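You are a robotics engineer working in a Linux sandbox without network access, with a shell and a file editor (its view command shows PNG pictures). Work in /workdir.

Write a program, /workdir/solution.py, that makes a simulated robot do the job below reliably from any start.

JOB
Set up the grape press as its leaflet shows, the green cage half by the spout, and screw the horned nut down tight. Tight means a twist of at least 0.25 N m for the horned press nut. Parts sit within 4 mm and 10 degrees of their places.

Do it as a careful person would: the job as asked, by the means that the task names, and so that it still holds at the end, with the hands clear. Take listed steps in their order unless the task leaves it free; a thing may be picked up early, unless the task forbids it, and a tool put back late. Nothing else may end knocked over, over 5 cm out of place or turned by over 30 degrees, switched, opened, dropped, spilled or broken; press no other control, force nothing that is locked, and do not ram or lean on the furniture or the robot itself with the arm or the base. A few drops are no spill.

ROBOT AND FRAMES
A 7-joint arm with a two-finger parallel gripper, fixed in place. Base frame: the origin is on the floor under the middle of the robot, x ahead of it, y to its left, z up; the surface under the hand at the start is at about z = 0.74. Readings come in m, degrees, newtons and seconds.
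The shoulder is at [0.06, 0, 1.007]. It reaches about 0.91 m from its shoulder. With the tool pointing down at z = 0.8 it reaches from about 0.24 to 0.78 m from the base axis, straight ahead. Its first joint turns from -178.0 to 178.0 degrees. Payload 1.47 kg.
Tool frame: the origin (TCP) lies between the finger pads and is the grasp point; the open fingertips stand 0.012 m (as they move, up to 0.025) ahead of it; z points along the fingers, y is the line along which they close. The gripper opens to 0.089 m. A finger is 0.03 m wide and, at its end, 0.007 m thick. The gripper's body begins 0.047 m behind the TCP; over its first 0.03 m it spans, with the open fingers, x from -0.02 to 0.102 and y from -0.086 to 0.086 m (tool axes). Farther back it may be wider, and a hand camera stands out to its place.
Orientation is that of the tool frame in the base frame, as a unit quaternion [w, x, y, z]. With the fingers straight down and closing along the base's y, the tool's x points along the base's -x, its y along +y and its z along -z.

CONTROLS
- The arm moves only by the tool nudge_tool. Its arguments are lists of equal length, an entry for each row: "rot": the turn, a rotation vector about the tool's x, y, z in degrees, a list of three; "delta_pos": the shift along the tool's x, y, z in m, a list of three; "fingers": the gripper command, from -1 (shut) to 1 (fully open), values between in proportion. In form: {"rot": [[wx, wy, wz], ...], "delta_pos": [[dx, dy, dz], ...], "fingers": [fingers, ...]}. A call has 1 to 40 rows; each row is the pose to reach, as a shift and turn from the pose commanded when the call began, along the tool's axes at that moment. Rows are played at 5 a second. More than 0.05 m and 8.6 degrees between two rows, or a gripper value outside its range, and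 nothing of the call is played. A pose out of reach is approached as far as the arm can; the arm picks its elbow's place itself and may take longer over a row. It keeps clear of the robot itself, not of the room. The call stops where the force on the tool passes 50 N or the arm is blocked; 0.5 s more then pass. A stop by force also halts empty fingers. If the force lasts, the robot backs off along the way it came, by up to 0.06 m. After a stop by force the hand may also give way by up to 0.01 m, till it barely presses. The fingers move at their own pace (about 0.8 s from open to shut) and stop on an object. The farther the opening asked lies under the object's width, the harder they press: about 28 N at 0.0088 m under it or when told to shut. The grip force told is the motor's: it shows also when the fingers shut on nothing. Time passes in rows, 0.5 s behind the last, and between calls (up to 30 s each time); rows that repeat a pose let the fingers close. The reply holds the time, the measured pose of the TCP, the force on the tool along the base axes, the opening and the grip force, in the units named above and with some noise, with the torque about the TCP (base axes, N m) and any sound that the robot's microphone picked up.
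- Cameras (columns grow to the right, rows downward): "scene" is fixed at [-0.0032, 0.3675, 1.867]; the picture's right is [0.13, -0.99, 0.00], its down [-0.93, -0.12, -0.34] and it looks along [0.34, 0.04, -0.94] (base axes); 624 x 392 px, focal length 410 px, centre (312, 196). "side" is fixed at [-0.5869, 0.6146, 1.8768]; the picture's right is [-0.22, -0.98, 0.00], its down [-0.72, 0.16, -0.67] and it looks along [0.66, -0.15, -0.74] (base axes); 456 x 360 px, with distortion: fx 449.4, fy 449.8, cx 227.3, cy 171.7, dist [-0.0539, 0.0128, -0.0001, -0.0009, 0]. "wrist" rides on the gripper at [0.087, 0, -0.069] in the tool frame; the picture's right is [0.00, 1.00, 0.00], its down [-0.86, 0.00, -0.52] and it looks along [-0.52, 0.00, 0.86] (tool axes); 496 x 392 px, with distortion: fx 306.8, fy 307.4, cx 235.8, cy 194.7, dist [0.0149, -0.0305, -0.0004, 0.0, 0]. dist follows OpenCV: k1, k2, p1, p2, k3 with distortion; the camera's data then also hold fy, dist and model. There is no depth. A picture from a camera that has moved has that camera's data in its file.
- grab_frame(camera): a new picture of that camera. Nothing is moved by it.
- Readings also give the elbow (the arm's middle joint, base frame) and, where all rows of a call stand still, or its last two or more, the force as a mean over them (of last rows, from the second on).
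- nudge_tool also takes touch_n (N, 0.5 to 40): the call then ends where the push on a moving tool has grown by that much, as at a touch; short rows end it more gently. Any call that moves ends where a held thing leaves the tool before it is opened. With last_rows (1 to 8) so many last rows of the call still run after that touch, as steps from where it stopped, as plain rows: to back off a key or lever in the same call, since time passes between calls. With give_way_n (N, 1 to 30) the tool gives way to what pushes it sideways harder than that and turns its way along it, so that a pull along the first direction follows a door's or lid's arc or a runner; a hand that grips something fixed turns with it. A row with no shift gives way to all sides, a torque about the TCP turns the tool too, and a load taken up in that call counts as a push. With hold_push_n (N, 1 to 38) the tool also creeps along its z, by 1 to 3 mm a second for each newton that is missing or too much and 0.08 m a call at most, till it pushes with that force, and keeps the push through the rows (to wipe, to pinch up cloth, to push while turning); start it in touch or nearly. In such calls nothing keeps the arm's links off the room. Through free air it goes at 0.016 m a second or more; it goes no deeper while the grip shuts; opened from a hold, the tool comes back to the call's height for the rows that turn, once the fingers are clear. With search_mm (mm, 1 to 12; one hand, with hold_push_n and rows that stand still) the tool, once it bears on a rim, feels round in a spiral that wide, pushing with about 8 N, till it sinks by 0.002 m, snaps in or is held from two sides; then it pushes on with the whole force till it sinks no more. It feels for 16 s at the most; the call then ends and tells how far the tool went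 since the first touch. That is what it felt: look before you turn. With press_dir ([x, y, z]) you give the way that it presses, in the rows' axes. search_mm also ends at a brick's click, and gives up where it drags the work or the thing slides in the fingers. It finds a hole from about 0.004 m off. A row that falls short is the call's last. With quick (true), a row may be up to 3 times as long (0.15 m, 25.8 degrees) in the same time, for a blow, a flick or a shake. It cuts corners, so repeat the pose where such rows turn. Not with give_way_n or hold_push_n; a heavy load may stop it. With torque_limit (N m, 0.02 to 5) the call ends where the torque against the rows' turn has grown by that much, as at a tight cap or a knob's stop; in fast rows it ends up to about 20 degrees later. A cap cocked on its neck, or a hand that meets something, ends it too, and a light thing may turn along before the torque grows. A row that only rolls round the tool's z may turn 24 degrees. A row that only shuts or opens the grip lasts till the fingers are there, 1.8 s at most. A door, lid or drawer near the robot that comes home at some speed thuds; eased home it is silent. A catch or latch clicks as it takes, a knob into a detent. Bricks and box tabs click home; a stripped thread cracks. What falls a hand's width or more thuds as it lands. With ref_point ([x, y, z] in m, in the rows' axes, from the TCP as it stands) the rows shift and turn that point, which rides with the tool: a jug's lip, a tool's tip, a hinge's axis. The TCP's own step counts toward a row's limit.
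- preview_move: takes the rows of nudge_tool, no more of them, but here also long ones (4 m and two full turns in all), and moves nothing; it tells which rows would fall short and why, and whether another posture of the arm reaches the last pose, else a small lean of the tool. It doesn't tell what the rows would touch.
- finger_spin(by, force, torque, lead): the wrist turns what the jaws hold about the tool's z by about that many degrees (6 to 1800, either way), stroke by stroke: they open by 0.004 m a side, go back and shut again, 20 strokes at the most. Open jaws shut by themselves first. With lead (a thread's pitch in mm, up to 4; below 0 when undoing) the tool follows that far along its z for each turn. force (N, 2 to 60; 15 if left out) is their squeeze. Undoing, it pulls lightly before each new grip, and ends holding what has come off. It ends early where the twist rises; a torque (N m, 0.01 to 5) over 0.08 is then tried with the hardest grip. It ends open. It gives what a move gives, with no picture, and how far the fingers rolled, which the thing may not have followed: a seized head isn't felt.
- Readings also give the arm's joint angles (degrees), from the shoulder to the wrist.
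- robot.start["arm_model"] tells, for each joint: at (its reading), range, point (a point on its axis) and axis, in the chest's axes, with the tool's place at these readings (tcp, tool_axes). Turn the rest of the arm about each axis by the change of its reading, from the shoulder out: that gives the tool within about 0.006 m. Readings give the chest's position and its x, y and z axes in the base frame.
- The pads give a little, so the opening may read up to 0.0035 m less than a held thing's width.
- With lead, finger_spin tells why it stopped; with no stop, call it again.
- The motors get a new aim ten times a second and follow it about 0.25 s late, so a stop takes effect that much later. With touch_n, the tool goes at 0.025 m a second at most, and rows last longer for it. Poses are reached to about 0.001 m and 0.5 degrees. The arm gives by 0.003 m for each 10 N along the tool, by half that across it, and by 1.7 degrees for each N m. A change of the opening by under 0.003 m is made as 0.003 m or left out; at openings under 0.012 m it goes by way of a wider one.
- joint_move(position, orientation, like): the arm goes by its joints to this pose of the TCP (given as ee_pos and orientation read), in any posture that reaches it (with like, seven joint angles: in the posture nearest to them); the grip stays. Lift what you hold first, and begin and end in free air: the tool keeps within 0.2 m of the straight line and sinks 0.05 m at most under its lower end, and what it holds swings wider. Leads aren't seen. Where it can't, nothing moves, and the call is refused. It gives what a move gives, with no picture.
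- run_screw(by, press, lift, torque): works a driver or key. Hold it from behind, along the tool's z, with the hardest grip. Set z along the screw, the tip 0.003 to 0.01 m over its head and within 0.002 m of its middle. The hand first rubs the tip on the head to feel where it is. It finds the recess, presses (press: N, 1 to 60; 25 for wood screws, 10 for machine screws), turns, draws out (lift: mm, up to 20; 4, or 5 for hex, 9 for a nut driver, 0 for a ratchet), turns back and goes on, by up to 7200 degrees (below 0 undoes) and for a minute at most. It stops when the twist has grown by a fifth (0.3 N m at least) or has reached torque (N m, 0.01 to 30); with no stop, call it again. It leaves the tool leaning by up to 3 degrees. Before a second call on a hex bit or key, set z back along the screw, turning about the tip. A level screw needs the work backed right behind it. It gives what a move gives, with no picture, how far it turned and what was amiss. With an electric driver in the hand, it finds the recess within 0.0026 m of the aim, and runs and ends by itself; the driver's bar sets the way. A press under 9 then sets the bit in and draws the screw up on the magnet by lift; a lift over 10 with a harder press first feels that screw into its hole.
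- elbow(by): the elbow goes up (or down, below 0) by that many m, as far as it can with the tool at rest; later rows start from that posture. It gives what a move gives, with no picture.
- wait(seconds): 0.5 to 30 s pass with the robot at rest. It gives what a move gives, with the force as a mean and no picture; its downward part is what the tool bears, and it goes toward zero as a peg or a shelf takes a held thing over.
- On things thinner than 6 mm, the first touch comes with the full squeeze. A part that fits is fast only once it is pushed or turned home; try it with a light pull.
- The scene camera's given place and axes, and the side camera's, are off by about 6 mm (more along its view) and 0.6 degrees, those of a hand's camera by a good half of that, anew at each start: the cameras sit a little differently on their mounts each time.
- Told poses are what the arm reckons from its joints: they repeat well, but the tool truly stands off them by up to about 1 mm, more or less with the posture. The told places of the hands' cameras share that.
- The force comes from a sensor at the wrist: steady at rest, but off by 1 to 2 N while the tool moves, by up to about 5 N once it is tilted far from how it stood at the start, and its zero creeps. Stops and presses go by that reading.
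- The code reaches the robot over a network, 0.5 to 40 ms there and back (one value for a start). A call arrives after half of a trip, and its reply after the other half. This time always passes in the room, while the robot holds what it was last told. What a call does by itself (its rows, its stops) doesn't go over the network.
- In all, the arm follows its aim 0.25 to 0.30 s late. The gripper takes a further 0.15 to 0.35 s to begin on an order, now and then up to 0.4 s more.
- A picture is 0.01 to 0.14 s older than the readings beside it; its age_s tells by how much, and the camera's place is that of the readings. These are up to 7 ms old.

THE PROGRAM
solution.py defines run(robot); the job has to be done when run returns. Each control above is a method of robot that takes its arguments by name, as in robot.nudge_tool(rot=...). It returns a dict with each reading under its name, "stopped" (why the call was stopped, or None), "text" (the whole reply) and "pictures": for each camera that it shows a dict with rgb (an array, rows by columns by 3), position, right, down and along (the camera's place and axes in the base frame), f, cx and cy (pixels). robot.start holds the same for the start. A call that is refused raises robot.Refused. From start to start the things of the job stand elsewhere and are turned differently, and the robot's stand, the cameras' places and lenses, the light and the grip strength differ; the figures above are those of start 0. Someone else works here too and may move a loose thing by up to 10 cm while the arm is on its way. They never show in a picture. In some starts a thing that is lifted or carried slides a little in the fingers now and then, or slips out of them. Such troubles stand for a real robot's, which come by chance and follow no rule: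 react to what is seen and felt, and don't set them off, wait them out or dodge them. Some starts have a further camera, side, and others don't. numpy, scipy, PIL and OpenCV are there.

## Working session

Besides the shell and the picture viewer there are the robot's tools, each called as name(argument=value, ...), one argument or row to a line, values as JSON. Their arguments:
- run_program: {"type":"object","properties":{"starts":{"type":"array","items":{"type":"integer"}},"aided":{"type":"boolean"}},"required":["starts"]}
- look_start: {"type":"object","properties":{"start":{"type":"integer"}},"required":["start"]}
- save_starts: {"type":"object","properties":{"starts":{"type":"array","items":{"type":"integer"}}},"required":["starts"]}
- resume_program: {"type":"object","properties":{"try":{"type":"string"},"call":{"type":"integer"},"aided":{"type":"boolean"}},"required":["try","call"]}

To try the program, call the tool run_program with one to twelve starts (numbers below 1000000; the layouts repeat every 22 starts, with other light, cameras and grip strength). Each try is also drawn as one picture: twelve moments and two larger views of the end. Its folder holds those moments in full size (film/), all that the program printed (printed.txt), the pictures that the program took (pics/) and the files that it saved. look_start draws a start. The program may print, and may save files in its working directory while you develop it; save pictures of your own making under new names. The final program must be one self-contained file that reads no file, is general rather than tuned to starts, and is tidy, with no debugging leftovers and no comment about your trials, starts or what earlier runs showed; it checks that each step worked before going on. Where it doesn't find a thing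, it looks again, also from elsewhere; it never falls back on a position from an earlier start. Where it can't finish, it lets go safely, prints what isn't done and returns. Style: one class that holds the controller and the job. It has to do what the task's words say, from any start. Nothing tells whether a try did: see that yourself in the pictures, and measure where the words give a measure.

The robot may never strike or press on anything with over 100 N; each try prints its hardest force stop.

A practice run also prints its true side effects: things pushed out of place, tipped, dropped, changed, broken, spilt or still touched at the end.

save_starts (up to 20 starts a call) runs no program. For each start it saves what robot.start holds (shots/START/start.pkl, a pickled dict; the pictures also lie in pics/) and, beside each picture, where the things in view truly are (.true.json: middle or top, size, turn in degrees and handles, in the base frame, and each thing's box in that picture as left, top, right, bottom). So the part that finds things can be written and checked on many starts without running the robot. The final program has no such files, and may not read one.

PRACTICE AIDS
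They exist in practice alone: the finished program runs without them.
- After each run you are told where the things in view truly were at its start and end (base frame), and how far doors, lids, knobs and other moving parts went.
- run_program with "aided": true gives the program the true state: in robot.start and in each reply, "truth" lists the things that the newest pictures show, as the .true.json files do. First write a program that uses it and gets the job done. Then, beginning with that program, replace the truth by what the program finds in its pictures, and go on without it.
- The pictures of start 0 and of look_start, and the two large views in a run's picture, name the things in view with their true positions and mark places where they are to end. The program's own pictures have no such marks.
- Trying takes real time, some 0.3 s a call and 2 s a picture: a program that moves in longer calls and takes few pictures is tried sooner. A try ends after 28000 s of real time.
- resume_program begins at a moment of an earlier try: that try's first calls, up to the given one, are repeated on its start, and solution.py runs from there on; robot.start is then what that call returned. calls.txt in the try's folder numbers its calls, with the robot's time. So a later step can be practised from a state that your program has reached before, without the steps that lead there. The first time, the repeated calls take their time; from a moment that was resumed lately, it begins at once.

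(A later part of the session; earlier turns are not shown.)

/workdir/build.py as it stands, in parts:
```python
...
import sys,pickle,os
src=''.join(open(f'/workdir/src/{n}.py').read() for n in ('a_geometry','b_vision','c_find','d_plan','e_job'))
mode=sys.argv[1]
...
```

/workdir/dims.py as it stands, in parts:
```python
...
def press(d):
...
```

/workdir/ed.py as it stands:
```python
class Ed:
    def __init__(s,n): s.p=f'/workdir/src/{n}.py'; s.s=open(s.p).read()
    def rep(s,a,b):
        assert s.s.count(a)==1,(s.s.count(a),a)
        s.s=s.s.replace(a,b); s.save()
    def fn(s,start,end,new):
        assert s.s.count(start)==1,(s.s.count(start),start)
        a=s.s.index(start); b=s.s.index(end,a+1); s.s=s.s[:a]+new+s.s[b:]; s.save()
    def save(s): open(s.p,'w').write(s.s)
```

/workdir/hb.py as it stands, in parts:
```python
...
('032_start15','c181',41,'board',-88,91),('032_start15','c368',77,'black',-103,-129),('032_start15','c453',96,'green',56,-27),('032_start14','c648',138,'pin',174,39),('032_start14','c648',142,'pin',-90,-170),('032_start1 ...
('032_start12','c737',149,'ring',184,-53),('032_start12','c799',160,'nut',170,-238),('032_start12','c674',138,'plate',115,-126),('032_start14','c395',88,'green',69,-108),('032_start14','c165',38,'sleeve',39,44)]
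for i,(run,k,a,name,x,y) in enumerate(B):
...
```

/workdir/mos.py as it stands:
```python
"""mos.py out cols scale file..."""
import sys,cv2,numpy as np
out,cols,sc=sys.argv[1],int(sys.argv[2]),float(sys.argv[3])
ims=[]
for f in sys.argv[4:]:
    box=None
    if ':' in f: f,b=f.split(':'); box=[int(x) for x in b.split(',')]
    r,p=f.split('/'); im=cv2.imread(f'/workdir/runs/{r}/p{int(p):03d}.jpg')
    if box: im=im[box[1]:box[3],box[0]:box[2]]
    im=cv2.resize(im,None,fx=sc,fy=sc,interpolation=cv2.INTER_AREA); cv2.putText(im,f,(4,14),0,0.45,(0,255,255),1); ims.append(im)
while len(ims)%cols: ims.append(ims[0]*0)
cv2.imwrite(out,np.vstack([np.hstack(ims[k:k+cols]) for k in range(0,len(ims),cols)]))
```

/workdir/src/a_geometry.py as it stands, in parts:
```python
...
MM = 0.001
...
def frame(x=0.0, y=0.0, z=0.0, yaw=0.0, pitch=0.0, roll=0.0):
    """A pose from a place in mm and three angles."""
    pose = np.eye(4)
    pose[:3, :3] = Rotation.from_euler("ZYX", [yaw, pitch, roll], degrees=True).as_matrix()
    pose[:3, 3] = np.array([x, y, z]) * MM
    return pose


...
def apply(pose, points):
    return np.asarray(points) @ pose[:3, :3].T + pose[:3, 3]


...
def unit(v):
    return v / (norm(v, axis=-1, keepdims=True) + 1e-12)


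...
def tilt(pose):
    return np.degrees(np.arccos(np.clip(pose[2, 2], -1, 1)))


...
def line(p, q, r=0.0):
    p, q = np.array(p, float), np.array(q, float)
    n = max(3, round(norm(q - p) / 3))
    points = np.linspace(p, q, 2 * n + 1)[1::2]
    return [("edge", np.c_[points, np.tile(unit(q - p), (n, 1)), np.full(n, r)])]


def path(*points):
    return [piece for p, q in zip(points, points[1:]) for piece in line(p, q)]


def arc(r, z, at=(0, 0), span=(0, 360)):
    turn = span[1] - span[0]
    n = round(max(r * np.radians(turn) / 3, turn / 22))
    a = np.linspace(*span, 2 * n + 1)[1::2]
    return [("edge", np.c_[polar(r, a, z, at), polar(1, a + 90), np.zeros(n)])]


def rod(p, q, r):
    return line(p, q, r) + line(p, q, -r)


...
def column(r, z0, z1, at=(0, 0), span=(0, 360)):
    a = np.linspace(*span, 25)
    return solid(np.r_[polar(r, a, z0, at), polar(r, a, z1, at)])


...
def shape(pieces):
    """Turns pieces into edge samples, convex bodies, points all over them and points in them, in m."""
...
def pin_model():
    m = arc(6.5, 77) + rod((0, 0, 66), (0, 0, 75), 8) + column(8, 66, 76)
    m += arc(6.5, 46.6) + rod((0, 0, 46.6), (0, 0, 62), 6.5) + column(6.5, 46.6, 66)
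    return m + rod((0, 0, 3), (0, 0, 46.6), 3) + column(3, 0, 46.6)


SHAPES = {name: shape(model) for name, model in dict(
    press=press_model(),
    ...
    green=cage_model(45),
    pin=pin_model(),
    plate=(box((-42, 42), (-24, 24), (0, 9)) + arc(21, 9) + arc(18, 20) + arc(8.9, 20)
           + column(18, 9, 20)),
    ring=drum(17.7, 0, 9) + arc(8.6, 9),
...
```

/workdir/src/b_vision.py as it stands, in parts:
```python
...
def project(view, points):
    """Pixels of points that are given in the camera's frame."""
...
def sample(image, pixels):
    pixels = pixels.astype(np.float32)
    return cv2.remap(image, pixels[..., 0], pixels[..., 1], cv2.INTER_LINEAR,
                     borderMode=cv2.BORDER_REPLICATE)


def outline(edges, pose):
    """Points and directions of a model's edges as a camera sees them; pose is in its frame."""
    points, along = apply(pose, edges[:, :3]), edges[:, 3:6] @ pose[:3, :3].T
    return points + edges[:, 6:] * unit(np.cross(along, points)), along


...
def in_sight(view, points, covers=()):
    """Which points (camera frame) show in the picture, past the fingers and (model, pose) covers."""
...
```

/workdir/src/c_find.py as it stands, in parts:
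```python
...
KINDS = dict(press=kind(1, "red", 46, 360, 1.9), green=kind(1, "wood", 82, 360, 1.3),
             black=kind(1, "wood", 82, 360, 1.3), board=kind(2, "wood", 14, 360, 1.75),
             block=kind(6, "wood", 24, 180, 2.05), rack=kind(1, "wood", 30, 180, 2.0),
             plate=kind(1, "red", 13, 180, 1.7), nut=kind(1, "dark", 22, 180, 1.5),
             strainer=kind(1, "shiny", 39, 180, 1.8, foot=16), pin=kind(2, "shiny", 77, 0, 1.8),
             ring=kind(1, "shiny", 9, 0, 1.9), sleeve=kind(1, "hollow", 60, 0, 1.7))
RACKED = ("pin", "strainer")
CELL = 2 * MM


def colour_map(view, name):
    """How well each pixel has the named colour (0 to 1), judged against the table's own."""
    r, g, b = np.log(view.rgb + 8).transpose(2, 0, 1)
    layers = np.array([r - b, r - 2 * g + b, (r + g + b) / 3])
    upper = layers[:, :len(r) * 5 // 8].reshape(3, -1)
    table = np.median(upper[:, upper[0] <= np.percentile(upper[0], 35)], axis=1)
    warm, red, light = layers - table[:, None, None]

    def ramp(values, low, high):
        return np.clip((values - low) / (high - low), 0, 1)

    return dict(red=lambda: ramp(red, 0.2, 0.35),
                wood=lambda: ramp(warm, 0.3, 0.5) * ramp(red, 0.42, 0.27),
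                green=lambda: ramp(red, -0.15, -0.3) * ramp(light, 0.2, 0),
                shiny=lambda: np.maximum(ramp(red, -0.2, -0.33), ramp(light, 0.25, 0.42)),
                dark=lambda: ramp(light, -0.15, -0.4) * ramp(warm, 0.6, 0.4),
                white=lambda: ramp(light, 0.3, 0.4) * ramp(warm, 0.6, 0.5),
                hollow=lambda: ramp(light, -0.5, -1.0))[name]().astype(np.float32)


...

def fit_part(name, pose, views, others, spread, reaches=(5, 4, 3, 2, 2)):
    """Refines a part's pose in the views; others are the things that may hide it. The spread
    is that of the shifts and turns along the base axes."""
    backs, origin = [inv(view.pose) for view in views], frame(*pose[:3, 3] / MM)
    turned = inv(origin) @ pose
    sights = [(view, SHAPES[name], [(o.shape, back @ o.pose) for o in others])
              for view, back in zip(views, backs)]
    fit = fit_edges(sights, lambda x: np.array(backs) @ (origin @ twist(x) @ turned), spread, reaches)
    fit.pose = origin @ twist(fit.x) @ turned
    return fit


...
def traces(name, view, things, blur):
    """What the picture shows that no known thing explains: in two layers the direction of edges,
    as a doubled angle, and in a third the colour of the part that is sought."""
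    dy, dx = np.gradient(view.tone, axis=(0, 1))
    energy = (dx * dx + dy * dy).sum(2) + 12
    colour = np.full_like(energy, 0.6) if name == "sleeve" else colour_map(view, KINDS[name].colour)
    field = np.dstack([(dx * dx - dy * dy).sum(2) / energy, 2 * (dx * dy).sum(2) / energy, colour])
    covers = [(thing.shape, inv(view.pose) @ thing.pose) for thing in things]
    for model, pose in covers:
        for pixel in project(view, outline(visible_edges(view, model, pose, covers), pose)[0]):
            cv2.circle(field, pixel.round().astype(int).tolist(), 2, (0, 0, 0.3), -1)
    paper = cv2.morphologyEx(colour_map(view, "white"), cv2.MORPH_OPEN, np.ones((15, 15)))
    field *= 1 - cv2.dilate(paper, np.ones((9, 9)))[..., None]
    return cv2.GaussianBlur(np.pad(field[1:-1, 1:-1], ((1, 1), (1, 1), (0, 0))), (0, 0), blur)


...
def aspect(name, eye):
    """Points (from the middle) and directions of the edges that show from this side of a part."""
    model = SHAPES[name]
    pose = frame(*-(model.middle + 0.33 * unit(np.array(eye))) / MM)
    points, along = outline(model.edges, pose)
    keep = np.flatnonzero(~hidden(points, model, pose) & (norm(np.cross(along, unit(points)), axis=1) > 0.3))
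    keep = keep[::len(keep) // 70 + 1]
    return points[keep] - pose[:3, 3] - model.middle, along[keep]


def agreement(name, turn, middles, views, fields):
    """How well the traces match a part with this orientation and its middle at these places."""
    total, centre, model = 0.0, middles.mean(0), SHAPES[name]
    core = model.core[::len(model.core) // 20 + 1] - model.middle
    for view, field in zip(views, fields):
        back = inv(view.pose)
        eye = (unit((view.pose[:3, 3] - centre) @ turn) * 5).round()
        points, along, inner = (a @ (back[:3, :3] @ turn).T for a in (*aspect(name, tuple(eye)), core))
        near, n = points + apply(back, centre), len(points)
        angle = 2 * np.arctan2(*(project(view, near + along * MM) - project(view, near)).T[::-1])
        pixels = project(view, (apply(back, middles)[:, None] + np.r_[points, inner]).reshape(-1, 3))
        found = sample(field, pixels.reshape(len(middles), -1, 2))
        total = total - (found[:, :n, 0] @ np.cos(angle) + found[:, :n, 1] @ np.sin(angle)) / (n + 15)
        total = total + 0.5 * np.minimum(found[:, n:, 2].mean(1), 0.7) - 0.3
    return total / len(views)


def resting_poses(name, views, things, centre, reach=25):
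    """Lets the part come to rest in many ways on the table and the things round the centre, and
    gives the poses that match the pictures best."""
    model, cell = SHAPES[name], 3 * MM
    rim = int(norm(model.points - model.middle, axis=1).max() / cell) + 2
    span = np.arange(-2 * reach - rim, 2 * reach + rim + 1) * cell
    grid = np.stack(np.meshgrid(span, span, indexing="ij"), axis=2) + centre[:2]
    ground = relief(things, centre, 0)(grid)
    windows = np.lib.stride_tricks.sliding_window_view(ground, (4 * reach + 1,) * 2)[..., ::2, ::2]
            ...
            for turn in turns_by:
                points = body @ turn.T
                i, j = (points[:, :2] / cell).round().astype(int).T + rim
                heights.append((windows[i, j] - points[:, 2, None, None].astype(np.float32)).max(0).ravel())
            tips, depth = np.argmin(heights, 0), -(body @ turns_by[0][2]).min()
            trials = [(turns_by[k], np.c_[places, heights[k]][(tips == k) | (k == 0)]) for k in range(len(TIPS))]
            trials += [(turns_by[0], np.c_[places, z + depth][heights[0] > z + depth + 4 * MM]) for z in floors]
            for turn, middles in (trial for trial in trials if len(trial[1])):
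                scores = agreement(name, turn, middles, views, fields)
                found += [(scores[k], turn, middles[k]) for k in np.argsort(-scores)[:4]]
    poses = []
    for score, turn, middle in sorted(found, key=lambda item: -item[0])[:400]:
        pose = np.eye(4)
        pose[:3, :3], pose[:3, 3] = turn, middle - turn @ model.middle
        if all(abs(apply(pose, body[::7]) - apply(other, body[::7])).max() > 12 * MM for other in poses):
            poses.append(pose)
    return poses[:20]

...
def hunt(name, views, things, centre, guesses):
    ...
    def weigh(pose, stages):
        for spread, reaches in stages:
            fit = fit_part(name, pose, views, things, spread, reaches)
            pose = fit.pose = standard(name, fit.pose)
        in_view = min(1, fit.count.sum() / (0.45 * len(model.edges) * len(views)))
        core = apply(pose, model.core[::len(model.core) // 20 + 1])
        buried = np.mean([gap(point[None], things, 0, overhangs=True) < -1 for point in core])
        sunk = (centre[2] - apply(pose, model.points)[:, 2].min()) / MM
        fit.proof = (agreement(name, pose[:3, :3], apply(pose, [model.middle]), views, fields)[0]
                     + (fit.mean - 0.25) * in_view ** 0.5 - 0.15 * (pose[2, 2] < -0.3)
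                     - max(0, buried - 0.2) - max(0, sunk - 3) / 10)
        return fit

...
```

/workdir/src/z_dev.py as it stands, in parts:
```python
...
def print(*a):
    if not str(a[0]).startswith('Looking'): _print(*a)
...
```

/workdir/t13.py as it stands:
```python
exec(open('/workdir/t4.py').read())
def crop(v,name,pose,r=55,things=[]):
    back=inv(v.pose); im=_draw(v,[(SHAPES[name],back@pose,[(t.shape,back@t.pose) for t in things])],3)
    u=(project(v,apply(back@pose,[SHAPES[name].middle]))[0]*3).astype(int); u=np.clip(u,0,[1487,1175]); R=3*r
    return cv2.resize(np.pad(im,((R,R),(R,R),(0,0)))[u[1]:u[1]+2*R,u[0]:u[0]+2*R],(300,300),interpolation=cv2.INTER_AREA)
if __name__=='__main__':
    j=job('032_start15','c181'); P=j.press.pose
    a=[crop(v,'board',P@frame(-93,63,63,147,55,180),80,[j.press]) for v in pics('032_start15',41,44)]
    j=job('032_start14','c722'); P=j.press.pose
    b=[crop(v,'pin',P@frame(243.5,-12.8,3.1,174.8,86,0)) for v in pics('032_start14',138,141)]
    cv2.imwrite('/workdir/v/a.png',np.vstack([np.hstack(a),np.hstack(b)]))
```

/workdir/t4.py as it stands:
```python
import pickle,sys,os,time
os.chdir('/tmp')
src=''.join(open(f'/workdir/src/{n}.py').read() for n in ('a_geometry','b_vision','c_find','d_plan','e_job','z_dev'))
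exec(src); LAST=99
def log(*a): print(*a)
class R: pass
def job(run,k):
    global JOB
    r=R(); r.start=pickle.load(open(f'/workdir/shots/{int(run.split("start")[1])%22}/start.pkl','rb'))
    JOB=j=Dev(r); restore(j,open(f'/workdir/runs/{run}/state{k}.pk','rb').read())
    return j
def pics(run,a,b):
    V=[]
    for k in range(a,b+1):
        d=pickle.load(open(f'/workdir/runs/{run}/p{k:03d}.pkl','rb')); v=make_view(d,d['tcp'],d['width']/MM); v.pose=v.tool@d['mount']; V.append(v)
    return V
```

```bash
cd /workdir && grep -A14 "DROP pin" runs/03[0-3]*/log.txt | grep "DROP\|hunt pin\|=== step r" | cut -c1-170; echo; grep -A14 "DROP \(green\|black\)" runs/03[0-3]*/log.txt | grep "DROP\|=== step r" | cut -c1-170;  grep "hunt \(green\|black\)" runs/03[2-3]*/log.txt | cut -c1-170 | awk -F: '{c[$1]++; if(c[$1]<5) print}'
```

```text
runs/032_start14/log.txt:# DROP pin [173.2 38.7 21.1|-178.0 -1.0 -0.3]
runs/032_start14/log.txt-=== step r after call 663
runs/032_start14/log.txt-# hunt pin 0.54 (0.53; next 0.45) at [213.7 -7.1 8.7|173.7 87.1 -0.0] pics 141 centre [174.  39.]
runs/033_start16/log.txt:# DROP pin [35.3 127.1 22.7|27.0 0.0 -0.2]
runs/033_start16/log.txt-=== step r after call 726
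runs/033_start16/log.txt-  hunt pin 0.20 (0.44; next 0.02) at [-21.0 115.3 0.4|1.2 84.3 0.0] pics 138 centre [ 35. 127.]
runs/033_start18/log.txt:# DROP pin [134.3 99.7 21.0|125.9 -0.2 -0.1]
runs/033_start18/log.txt-=== step r after call 869
runs/033_start18/log.txt-  hunt pin 0.32 (0.43; next 0.01) at [126.2 126.0 3.9|-141.8 84.0 0.0] pics 178 centre [135.  99.]

runs/032_start12/log.txt:# DROP black [-48.8 -133.6 131.6|160.1 0.1 -0.1]
runs/032_start12/log.txt-=== step r after call 585
runs/032_start14/log.txt:# DROP green [31.4 -108.5 72.1|0.8 0.0 0.4]
runs/032_start14/log.txt-=== step r after call 410
runs/032_start15/log.txt:# DROP black [-124.8 -159.4 21.2|53.4 0.1 -0.1]
runs/032_start15/log.txt-=== step r after call 383
runs/032_start15/log.txt:# DROP green [18.4 -27.6 83.2|1.2 -0.0 0.2]
runs/032_start15/log.txt-=== step r after call 468
runs/033_start16/log.txt:# DROP black [-110.7 -295.2 21.5|7.8 -0.2 -0.3]
runs/033_start16/log.txt-=== step r after call 634
runs/033_start17/log.txt:# DROP black [-131.9 -180.3 29.4|42.7 -0.1 -0.5]
runs/033_start17/log.txt-=== step r after call 671
runs/033_start17/log.txt:# DROP green [92.0 -56.1 95.8|2.2 -0.0 0.4]
runs/033_start17/log.txt-=== step r after call 732
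runs/033_start17/log.txt:# DROP green [191.8 12.4 96.8|-79.3 0.4 0.4]
runs/033_start18/log.txt:# DROP green [98.0 -153.6 30.2|-1.5 -0.0 0.4]
runs/033_start18/log.txt-=== step r after call 777
runs/033_start19/log.txt:# DROP black [-154.2 -270.1 30.1|28.4 4.4 3.9]
runs/033_start19/log.txt-=== step r after call 701
runs/033_start19/log.txt:# DROP green [74.6 -53.0 96.0|0.6 0.0 0.3]
runs/033_start19/log.txt-=== step r after call 764
runs/032_start12/log.txt:# hunt black 0.52 (0.47; next 0.03) at [-180.7 -115.2 81.8|87.0 81.8 88.3] pics 113 centre [ -84. -121.]
runs/032_start12/log.txt:# hunt black 0.70 (0.54; next 0.02) at [-98.5 -116.9 82.1|87.0 81.9 -91.8] pics 127 centre [ -84. -121.]
runs/032_start12/log.txt:# hunt black -0.00 (0.23; next -0.05) at [9.4 -265.4 83.2|-0.2 1.6 178.7] pics 127 centre [ 120. -330.]
runs/032_start12/log.txt:# hunt black -0.04 (0.12; next -0.06) at [-125.3 -247.4 81.0|160.8 0.2 -179.2] pics 127 centre [ -70. -330.]
runs/032_start14/log.txt:# hunt green 0.91 (0.73; next 0.12) at [140.2 -92.6 81.4|-93.6 84.3 -92.2] pics 91 centre [  69. -108.]
runs/032_start14/log.txt:# hunt green 0.85 (0.69; next 0.44) at [79.3 -195.6 -0.3|59.3 -0.2 0.0] pics 125 centre [  91. -180.]
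runs/032_start14/log.txt:# hunt black 0.31 (0.50; next 0.12) at [-0.2 0.3 35.8|15.2 0.0 -0.3] pics 141 centre [0. 0.]
runs/032_start14/log.txt:# hunt black 0.16 (0.44; next 0.15) at [-0.6 0.9 36.0|15.1 0.0 0.1] pics 184 centre [0. 0.]
runs/032_start15/log.txt:# hunt black 0.72 (0.58; next 0.38) at [-131.5 -177.3 81.8|57.9 -0.0 -180.0] pics 80 centre [-103. -129.]
runs/032_start15/log.txt:# hunt green 0.41 (0.44; next 0.37) at [11.1 -7.9 123.6|13.4 1.8 176.3] pics 99 centre [ 56. -27.]
runs/032_start15/log.txt:# hunt green 0.49 (0.49; next 0.33) at [10.0 -13.6 41.8|13.3 1.6 -3.7] pics 113 centre [ 56. -27.]
runs/032_start15/log.txt:# hunt green 0.03 (0.22; next -0.03) at [0.0 -3.1 36.5|0.9 1.4 -1.6] pics 113 centre [ 120. -330.]
runs/033_start16/log.txt:  hunt black 0.87 (0.63; next 0.50) at [-111.1 -294.7 -0.0|12.0 -0.0 0.2] pics 121 centre [ -74. -290.]
runs/033_start17/log.txt:  hunt black 0.84 (0.67; next 0.50) at [-129.4 -182.0 12.1|47.6 7.4 4.2] pics 143 centre [-105. -155.]
runs/033_start17/log.txt:  hunt green 0.63 (0.52; next 0.48) at [321.3 -77.2 0.3|160.8 -0.1 -0.1] pics 154 centre [129. -55.]
runs/033_start17/log.txt:  hunt green 0.65 (0.53; next 0.48) at [321.3 -77.1 0.3|160.9 -0.1 -0.2] pics 168 centre [129. -55.]
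runs/033_start17/log.txt:  hunt green -0.09 (0.15; next -0.11) at [289.2 -315.9 80.7|-60.3 85.3 -40.0] pics 168 centre [ 120. -330.]
runs/033_start18/log.txt:  hunt green 0.80 (0.63; next 0.38) at [104.1 -134.4 -0.3|-7.7 -7.4 0.1] pics 162 centre [ 135. -155.]
runs/033_start19/log.txt:  hunt black 1.03 (0.74; next 0.51) at [-154.4 -258.4 0.0|25.3 0.0 0.1] pics 140 centre [-118. -253.]
runs/033_start19/log.txt:  hunt green 0.58 (0.50; next 0.15) at [183.7 -69.5 81.1|-156.4 89.5 -124.7] pics 152 centre [112. -53.]
runs/033_start19/log.txt:  hunt green 0.90 (0.70; next 0.46) at [183.8 -68.9 81.2|59.8 84.4 91.7] pics 166 centre [112. -53.]
runs/033_start19/log.txt:  hunt green -0.05 (0.24; next -0.07) at [288.9 -323.9 87.6|163.4 87.8 179.5] pics 166 centre [ 120. -330.]
```

```bash
cd /workdir && cat > t17.py <<'E'
exec(open('/workdir/t4.py').read())
rows=[]
for run,k,a,pose in [('032_start14','c648',138,frame(243.5,-12.8,3.1,174.8,86,0)),('033_start16','c711',135,frame(53,116,3.1,181.5,86,0)),('033_start18','c854',175,frame(126.2,126,3.1,-141.8,86,0))]:
    j=job(run,k); V=pics(run,a,a+3); P=j.press.pose@pose; r=[]
    for v in V:
        z,y=np.meshgrid(np.arange(-15,95,.25),np.arange(-20,20,.25))
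        pts=np.c_[z.ravel()*0,y.ravel(),z.ravel()]*MM
        uv=project(v,apply(inv(v.pose)@P,pts)).reshape(*z.shape,2).astype(np.float32)
        im=cv2.remap(v.raw,uv[...,0],uv[...,1],cv2.INTER_CUBIC)[...,::-1].copy()
        for zz in (0,46.6,66,77): cv2.line(im,(int((zz+15)*4),0),(int((zz+15)*4),12),(0,255,255))
        for yy in (-8,-3,3,8): cv2.line(im,(0,int((yy+20)*4)),(12,int((yy+20)*4)),(0,255,255))
        r.append(im)
    rows.append(np.hstack(r))
cv2.imwrite('/workdir/v/a.png',np.vstack(rows))
E
python3 t17.py
```

```text
(no output)
```

View /workdir/v/a.png

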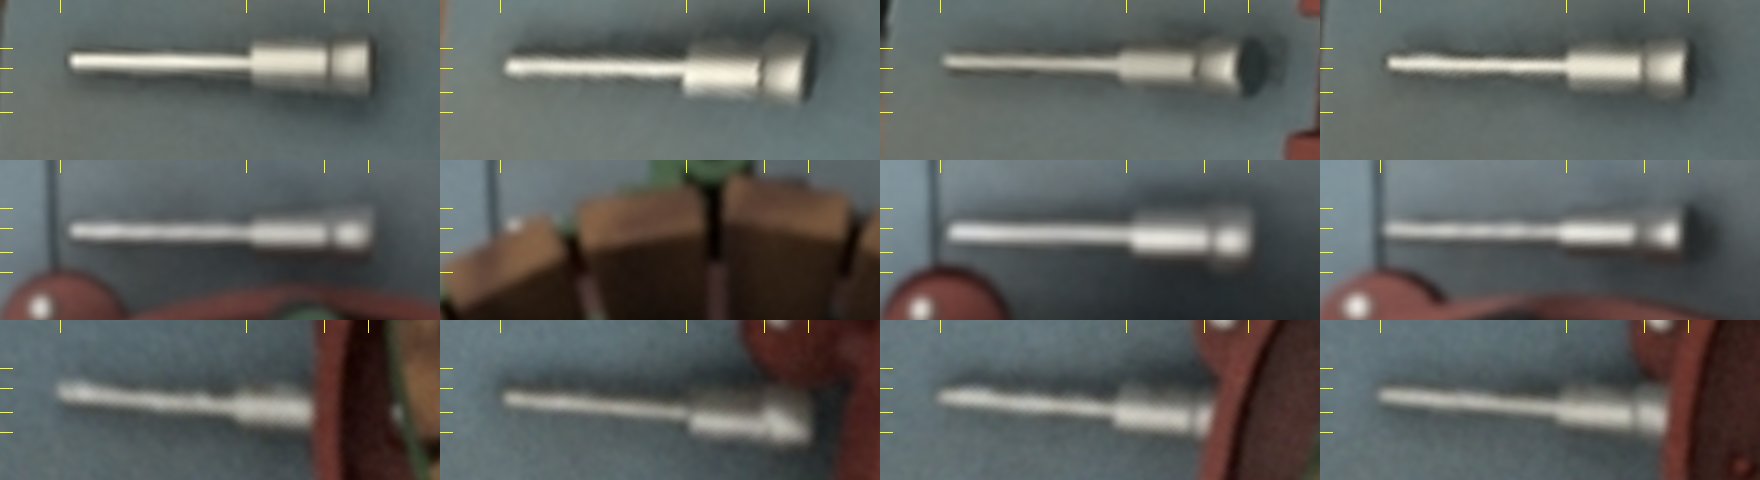

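```bash
cd /workdir && python3 sm.py 033 | grep -A14 "start17\|start19" | grep "start\|s11" | cut -c1-1500; python3 mos.py v/a.png 4 0.5 033_start17/151 033_start17/152 033_start17/153 033_start17/168 033_start19/149 033_start19/150 033_start19/166 033_start19/167
```

```text
033_start17 last step 16 
  s11 @717 DROP green [92 -56 95|2]; now green[321 -77 0|160] todo 6; catch1 @791 p173 put: green did not go down to its seat now green[318 -77 0|159] todo 6; slide4/2 catch1 @850 p184 put: green did not go down to its seat now green[317 -78 0|159] todo 6; catch1 @909 p194 put: green did not go down to its seat now green[316 -76 0|160] todo 6; catch1 @965 p204 put: green did not go down to its seat GAVE UP 11; @965 DROP green [191 12 96|-79]; now todo 6; 
033_start18 last step 16 
033_start19 last step 14 
  s11 @749 DROP green [74 -53 96|0]; now green[185 -65 82|-31 90 0] todo 6; staged:green @823 p167 grasp: fingers closed to 0 mm on green now green[189 -54 82|-37 90 0] todo 6; staged:green @849 p172 grasp: green is not where it was now todo 6; staged:green @870 p178 grasp: green does not lie in fingers as it should now green[192 -48 82|-41 90 0] todo 6; staged:green @898 p184 grasp: green does not lie in fingers as it should now green[218 -35 82|-57 90 0] todo 6; staged:green @926 p188 grasp: arm did not get to its place (refused) now todo 6; staged:green @944 p192 grasp: arm did not get to its place (refused) now todo 6; staged:green @961 p196 grasp: arm did not get to its place (refused) now todo 6; GAVE UP 11; 
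```

View /workdir/v/a.png

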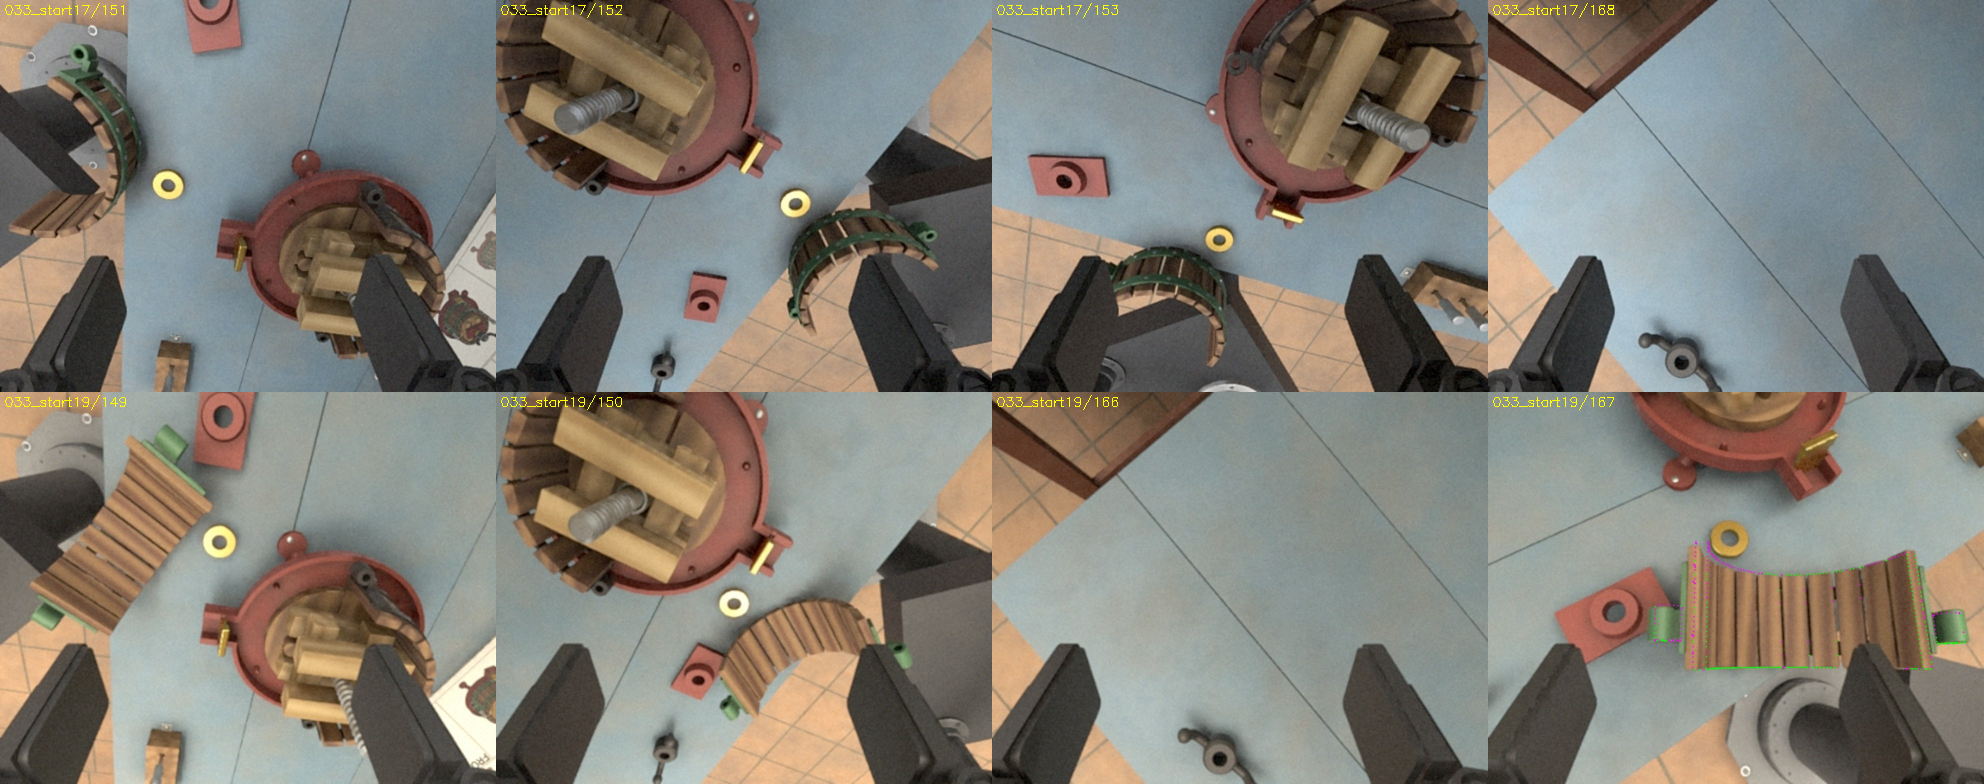

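```bash
cd /workdir && awk '/after call 823$/{p=1} /after call 944$/{p=0} p' runs/033_start19/log.txt | grep -v "refit \(plate\|nut\|pin\|ring\|strainer\|sleeve\|board\|block\|black\)\|^> \|took\|to do" | cut -c1-210 | head -60; python3 mos.py v/a.png 4 0.5 033_start19/167 033_start19/172 033_start19/177 033_start19/178 033_start19/183 033_start19/184 033_start19/185 033_start19/186
```

```text
=== step 11 after call 823
  plan green [185.6 -65.8 82.3|-31.9 90.0 0.0] lean 46 app None pads [ 11.97 -75.56  72.  ] [-171.   45.] tcp 89.7 open 26 cost -1.0 seat [60.0 172.8 0.0|90.0 0.0 0.0]
  pic 167
  refit green 0.55 n441 [ 0.62 -1.58  0.35  0.    0.    0.18] -> [186.3 -64.2 82.7|-31.7 90.0 0.0]
  832 nudge4 t1648.7 [223.2 -176.1 72.9|157.2 -44.3 167.4] F[0.5, -0.5, 0.4] w0.0 
! grasp: the fingers closed to 0 mm on the green
! fit_in: the fingers closed to 0 mm on the green
=== step r after call 832
  pic 168
  pic 169
  pic 170
  pic 171
  hunt green 0.93 (0.71; next 0.14) at [187.6 -57.2 80.8|50.2 84.5 87.6] pics 171 centre [220. -87.]
  hunt strainer 0.07 (0.29; next -0.08) at [119.7 -101.7 -0.8|64.0 87.8 11.2] pics 171 centre [ 0. -0.]
# now green[189.9 -54.4 82.3|-37.3 90.0 0.0] todo 6
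=== step 11 after call 849
  plan green [189.9 -54.4 82.3|-37.3 90.0 0.0] lean 46 app None pads [ 11.97 -75.56  72.  ] [  9. -45.] tcp 92.5 open 26 cost -1.0 seat [41.4 177.8 0.0|60.0 0.0 0.0]
  pic 172
  refit green 0.20 n261 [0.99 0.57 0.03 0.   0.   0.54] -> [188.8 -54.2 82.4|-36.8 90.0 0.0]
! grasp: the green is not where it was
! fit_in: the green is not where it was
=== step r after call 854
  pic 173
  pic 174
  pic 175
  pic 176
  hunt strainer 0.07 (0.27; next -0.11) at [121.3 -96.2 -0.5|-1.6 85.8 -47.7] pics 176 centre [ 0. -0.]
  hunt block 0.17 (0.52; next 0.08) at [0.6 31.3 120.2|174.8 3.5 -4.3] pics 176 centre [ 0. -0.]
# now todo 6
=== step 11 after call 870
  plan green [190.1 -54.3 82.3|-37.4 90.0 0.0] lean 46 app None pads [ 11.97 -75.56  72.  ] [-171.   45.] tcp 92.5 open 26 cost -1.0 seat [60.0 172.8 0.0|90.0 0.0 0.0]
  pic 177
  refit green 0.57 n457 [ 0.25 -1.23  0.3   0.    0.    0.16] -> [190.8 -53.3 82.6|-37.2 90.0 0.0]
  879 nudge4 t1785.0 [218.4 -169.8 75.5|152.1 -44.4 167.0] F[0.2, -1.3, 1.3] w11.7 
  pic 178
! grasp: the green does not lie in the fingers as it should
! fit_in: the green does not lie in the fingers as it should
=== step r after call 881
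  pic 179
  pic 180
  pic 181
  pic 182
  hunt strainer 0.13 (0.38; next -0.03) at [120.9 -87.0 1.6|25.6 36.1 16.6] pics 182 centre [ 0. -0.]
# now green[192.4 -48.3 82.3|-41.6 90.0 0.0] todo 6
=== step 11 after call 898
  plan green [192.4 -48.3 82.3|-41.6 90.0 0.0] lean 46 app None pads [ 11.97 -75.56  72.  ] [-171.   45.] tcp 89.7 open 26 cost -1.0 seat [60.0 172.8 0.0|90.0 0.0 0.0]
  pic 183
  refit green 0.56 n445 [-0.18  0.9  -0.2   0.    0.    0.03] -> [191.9 -49.0 82.1|-41.6 90.0 0.0]
  907 nudge4 t1865.1 [208.1 -165.5 72.6|147.7 -44.3 166.7] F[1.1, -1.6, 2.0] w13.5 
  pic 184
! grasp: the green does not lie in the fingers as it should
! fit_in: the green does not lie in the fingers as it should
=== step r after call 909
  pic 185
  pic 186
  pic 187
  pic 188
  hunt green 0.90 (0.68; next 0.17) at [215.1 -37.0 80.7|32.0 84.3 89.1] pics 188 centre [223. -76.]
  hunt strainer 0.03 (0.30; next -0.09) at [114.1 -77.0 3.6|27.7 57.8 47.9] pics 188 centre [ 0. -0.]
# now green[218.2 -35.1 82.3|-57.2 90.0 0.0] todo 6
```

View /workdir/v/a.png

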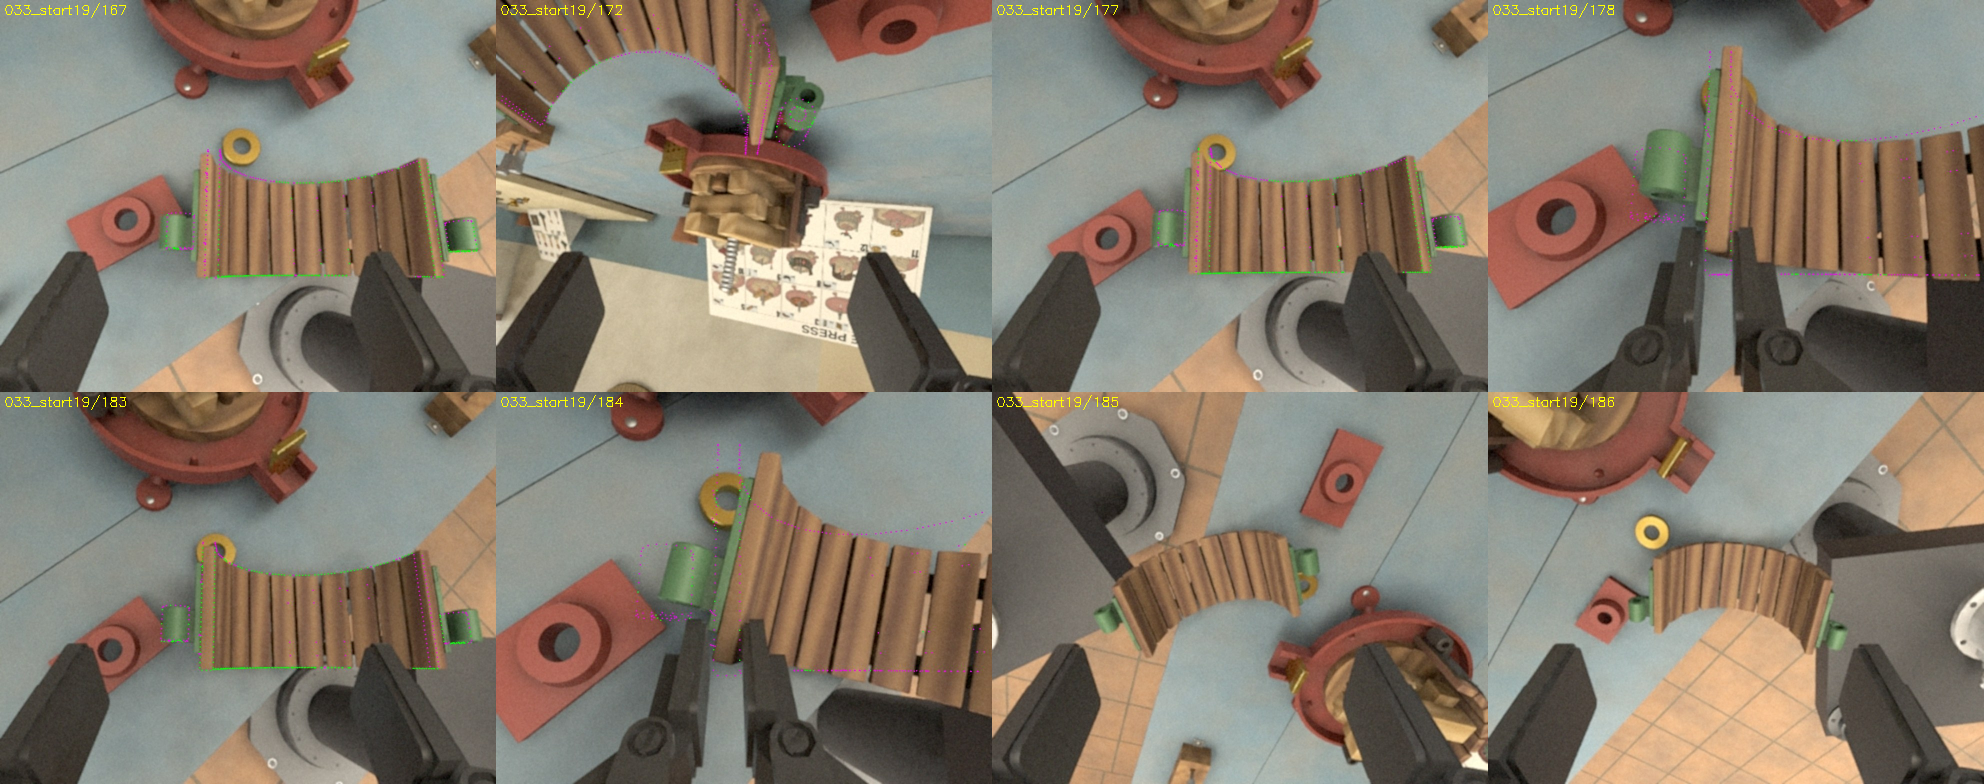

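```bash
cd /workdir && cat > /tmp/e1.py <<'E'
import sys; sys.path.insert(0,'/workdir')
from ed import Ed
a=Ed('a_geometry')
a.rep('''SHAPES = {name: shape(model)''','''def glint_model():
    """A lying pin: its flanks mirror the table, and only a bright stripe shows."""
    m = []
    for r, z0, z1 in ((2.2, 2, 24), (2.2, 24, 46.6), (4.2, 46.6, 64), (4.8, 67, 77)):
        m += rod((0, 0, z0), (0, 0, z1), r) + column(r, z0, z1)
    return m + arc(2.2, 2) + arc(4.2, 46.6) + arc(4.8, 77)


SHAPES = {name: shape(model)''')
a.rep('''    pin=pin_model(),
''','''    pin=pin_model(),
    glint=glint_model(),
''')
c=Ed('c_find')
c.rep('''                dark=lambda''','''                glint=lambda: ramp(cv2.morphologyEx(light, cv2.MORPH_TOPHAT, np.ones((13, 13))), 0.1, 0.3)
                * ramp(warm, 0.6, 0.45),
                dark=lambda''')
c.rep('''def fit_part(name, pose,''','''def looks(name, pose):
    """The name of the model that a part at this pose looks like."""
    return "glint" if name == "pin" and tilt(pose) > 50 else name


def fit_part(name, pose,''')
c.rep('''(view, SHAPES[name], [(o.shape''','''(view, SHAPES[looks(name, pose)], [(o.shape''')
c.rep('''colour = np.full_like(energy, 0.6) if name == "sleeve" else colour_map(view, KINDS[name].colour)''',
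'''colour = colour_map(view, "glint" if name == "pin" else KINDS[name].colour)
    if name == "sleeve":    # it takes on the colours round it
        colour[:] = 0.6''')
c.fn('''def agreement(''','''def resting_poses''','''def agreement(name, turn, middles, views, fields):
    """For each view, how well the traces match a part with this orientation and its middle at
    these places."""
    scores, centre, middle = [], middles.mean(0), SHAPES[name].middle
    core = SHAPES[looks(name, turn)].core
    core = core[::len(core) // 20 + 1]
    for view, field in zip(views, fields):
        back = inv(view.pose)
        eye = (unit((view.pose[:3, 3] - centre) @ turn) * 5).round()
        points, along = aspect(looks(name, turn), tuple(eye))
        points, along, inner = (a @ (back[:3, :3] @ turn).T for a in (points - middle, along, core - middle))
        near, n = points + apply(back, centre), len(points)
        angle = 2 * np.arctan2(*(project(view, near + along * MM) - project(view, near)).T[::-1])
        pixels = project(view, (apply(back, middles)[:, None] + np.r_[points, inner]).reshape(-1, 3))
        found = sample(field, pixels.reshape(len(middles), -1, 2))
        edges = -(found[:, :n, 0] @ np.cos(angle) + found[:, :n, 1] @ np.sin(angle)) / (n + 15)
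        scores.append(edges + 0.5 * np.minimum(found[:, n:, 2].mean(1), 0.7) - 0.3)
    return np.array(scores)


''')
c.rep('''"""Points (from the middle) and directions of''','''"""Points and directions of''')
c.rep('''points[keep] - pose[:3, 3] - model.middle, along''','''points[keep] - pose[:3, 3], along''')
c.rep('''scores = agreement(name, turn, middles, views, fields)
''','''scores = agreement(name, turn, middles, views, fields).mean(0)
''')
c.rep('''        fit.proof = (agreement(name, pose[:3, :3], apply(pose, [model.middle]), views, fields)[0]
                     + (fit.mean - 0.25) * in_view ** 0.5 - 0.15 * (pose[2, 2] < -0.3)
''','''        match = agreement(name, pose[:3, :3], apply(pose, [model.middle]), views, fields)[:, 0]
        fit.proof = (np.average(match, weights=fit.count + 0.1 * len(model.edges))
                     + (fit.mean - 0.25) * in_view ** 0.5 - UP * (pose[2, 2] < -0.3)
''')
c.rep('''CELL = 2 * MM
''','''CELL = 2 * MM
UP = 0.15
''')
E
python3 /tmp/e1.py && python3 - <<'E'
s=open('/workdir/hb.py').read()
s=s.replace("('032_start14','c165',38,'sleeve',39,44)]","('032_start14','c165',38,'sleeve',39,44),\n('033_start16','c711',135,'pin',35,127),('033_start18','c854',175,'pin',135,99),('033_start17','c717',151,'green',129,-55),('033_start19','c749',149,'green',112,-53),('033_start16','c711',135,'pin',-60,-20),('033_start18','c854',175,'pin',0,0),('033_start16','c619',118,'black',-74,-290),('033_start17','c656',140,'black',-105,-155),('033_start18','c762',159,'green',135,-155),('033_start19','c686',137,'black',-118,-253)]\nif os.environ.get('UP'): UP=float(os.environ['UP'])")
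open('/workdir/hb.py','w').write(s)
E
ls runs/033_start16/statec6[0-3]* runs/033_start17/statec6[4-7]* runs/033_start18/statec7[5-7]* runs/033_start19/statec[67][0-9][0-9].pk; python3 hb.py 7 8 9 15 16 19 20
```

```text
runs/033_start16/statec619.pk
runs/033_start16/statec634.pk
runs/033_start17/statec656.pk
runs/033_start17/statec671.pk
runs/033_start18/statec762.pk
runs/033_start18/statec777.pk
runs/033_start19/statec623.pk
runs/033_start19/statec656.pk
runs/033_start19/statec685.pk
runs/033_start19/statec701.pk
runs/033_start19/statec716.pk
runs/033_start19/statec749.pk
runs/033_start19/statec764.pk
7 pin 9s 0.87(m0.64 )[242 -8 3|176 84 -0] 0.52(m0.53 )[224 -7 5|175 85 -0]
8 pin 7s 0.75(m0.70 )[-209 -66 4|-91 82 0] 0.60(m0.56 )[-209 -39 2|-91 83 0]
9 pin 8s 0.12(m0.48 )[150 345 28|-2 84 -0] -0.03(m0.39 )[109 425 28|167 76 -0]
15 pin 8s 0.78(m0.66 )[51 118 3|-179 84 -0] 0.57(m0.56 )[-25 116 12|179 83 180]
16 pin 7s 0.87(m0.73 )[125 127 3|-137 83 0] 0.59(m0.62 )[117 120 5|-136 86 -0]
19 pin 8s 0.78(m0.66 )[51 118 4|-179 84 -0] 0.62(m0.56 )[-25 114 12|-175 84 180]
20 pin 8s 0.88(m0.73 )[126 127 3|-137 84 -0] 0.50(m0.48 )[70 71 8|-132 88 180]
```

```bash
cd /workdir && cat > t18.py <<'E'
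exec(open('/workdir/t13.py').read().split("if __name__")[0])
j=job('032_start14','c648'); P=j.press.pose; pose=P@frame(-209,-66,4,-91,82,0)
V=pics('032_start14',142,155); c=apply(P,[-.09,-.17,0])
V=[v for v in V if in_sight(v,apply(inv(v.pose),[c]))[0]]; V=sorted(V,key=lambda view: -unit(c - view.pose[:3, 3]) @ view.pose[:3, 2])[:5]
cv2.imwrite('/workdir/v/a.png',np.hstack([crop(v,'glint',pose,70) for v in V]))
L=next(t for t in j.things if t.name=='leaflet'); print((L.shape.bodies[0].points/MM).round())
E
python3 t18.py
```

```text
[[-411.   39.    0.]
 [-411.   30.    0.]
 [-403.  -60.    0.]
 [-348. -136.    0.]
 [-342. -141.    0.]
 [-335. -143.    0.]
 [-295. -145.    0.]
 [-274. -147.    0.]
 [-257. -147.    0.]
 [-251. -141.    0.]
 [-210.  -55.    0.]
 [-209.  -25.    0.]
 [-207.   30.    0.]
 [-204.  160.    0.]
 [-203.  232.    0.]
 [-203.  260.    0.]
 [-208.  266.    0.]
 [-308.  243.    0.]
 [-334.  236.    0.]
 [-343.  234.    0.]
 [-349.  228.    0.]
 [-531.   39.  270.]
 [-531.   30.  270.]
 [-523.  -60.  270.]
 [-468. -136.  270.]
 [-462. -141.  270.]
 [-455. -143.  270.]
 [-415. -145.  270.]
 [-394. -147.  270.]
 [-377. -147.  270.]
 [-371. -141.  270.]
 [-330.  -55.  270.]
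 [-329.  -25.  270.]
 [-327.   30.  270.]
 [-324.  160.  270.]
 [-323.  232.  270.]
 [-323.  260.  270.]
 [-328.  266.  270.]
 [-428.  243.  270.]
 [-454.  236.  270.]
 [-463.  234.  270.]
 [-469.  228.  270.]]
```

View /workdir/v/a.png

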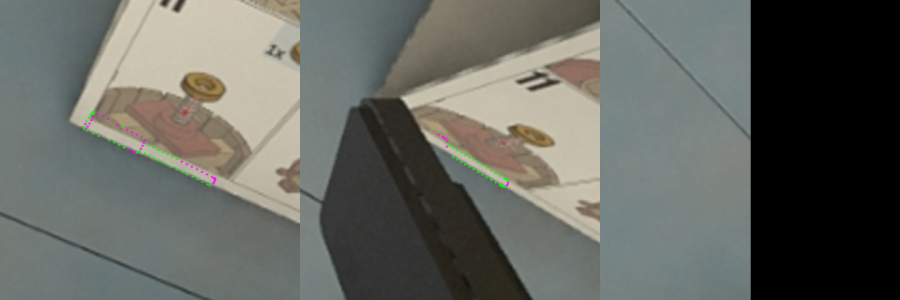

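```bash
cd /workdir && cat > /tmp/e2.py <<'E'
import sys; sys.path.insert(0,'/workdir')
from ed import Ed
c=Ed('c_find')
c.rep('''    paper = cv2.morphologyEx(colour_map(view, "white"), cv2.MORPH_OPEN, np.ones((15, 15)))
    field *= 1 - cv2.dilate(paper, np.ones((9, 9)))[..., None]
''','''    white = cv2.dilate((colour_map(view, "white") > 0.3).astype(np.uint8), np.ones((5, 5)))
    for patch in cv2.findContours(white, cv2.RETR_EXTERNAL, cv2.CHAIN_APPROX_SIMPLE)[0]:
        if cv2.contourArea(patch) > 2500:    # the leaflet, whose drawings could mislead
            cv2.fillConvexPoly(field, cv2.convexHull(patch), (0, 0, 0))
''')
c.rep('''cv2.MORPH_OPEN, np.ones((5, 5)))''','''cv2.MORPH_OPEN, np.ones((3, 3)))''')
E
python3 /tmp/e2.py; sed -i 's/c686/c685/' hb.py; (UP=0 python3 hb.py 1 5 6 13 17 18 21 22 23 24 > /tmp/o1.txt &) ; python3 hb.py 0 2 3 4 7 8 9 10 11 12 14 15 16; sleep 100; echo; cat /tmp/o1.txt
```

```text
0 strainer 8s 1.01(m0.77 )[156 343 32|-46 86 36] 0.68(m0.61 )[161 304 37|-57 80 -154]
2 block 12s 1.07(m0.84 )[0 -68 48|-179 0 -40] 0.82(m0.64 )[0 -85 48|179 0 42]
3 board 22s 1.01(m0.76 )[-85 52 58|136 60 -13] 0.96(m0.82 )[-96 58 65|136 60 166]
4 board 21s 0.87(m0.67 )[-83 57 55|147 55 -0] 0.85(m0.75 )[-93 63 63|147 55 -180]
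7 pin 8s 0.87(m0.64 )[242 -8 3|176 84 -0] 0.52(m0.53 )[224 -7 5|175 85 -0]
8 pin 6s 0.04(m0.41 )[-54 59 118|-108 81 0] -0.04(m0.38 )[-62 45 121|-103 86 0]
9 pin 8s 0.12(m0.48 )[150 345 28|-2 84 -0] -0.03(m0.39 )[109 425 28|167 76 -0]
10 ring 8s 1.31(m0.86 )[181 -51 -0|-41 0 -0] 1.29(m0.85 )[180 -51 -0|1 3 -0]
11 nut 11s 0.92(m0.64 )[165 -243 -0|-133 -0 0] 0.63(m0.46 )[166 -242 0|-151 1 -0]
12 plate 14s 1.21(m0.80 )[113 -129 0|-75 -0 0] 0.63(m0.39 )[111 -130 0|115 -0 4]
14 sleeve 9s 1.24(m0.86 )[33 38 36|-26 0 0] 0.71(m0.50 )[33 37 36|101 3 0]
15 pin 8s 0.78(m0.66 )[51 118 3|-179 84 -0] 0.57(m0.56 )[-25 116 12|179 83 180]
16 pin 8s 0.87(m0.73 )[125 127 3|-137 83 0] 0.59(m0.62 )[117 120 5|-136 86 -0]
```

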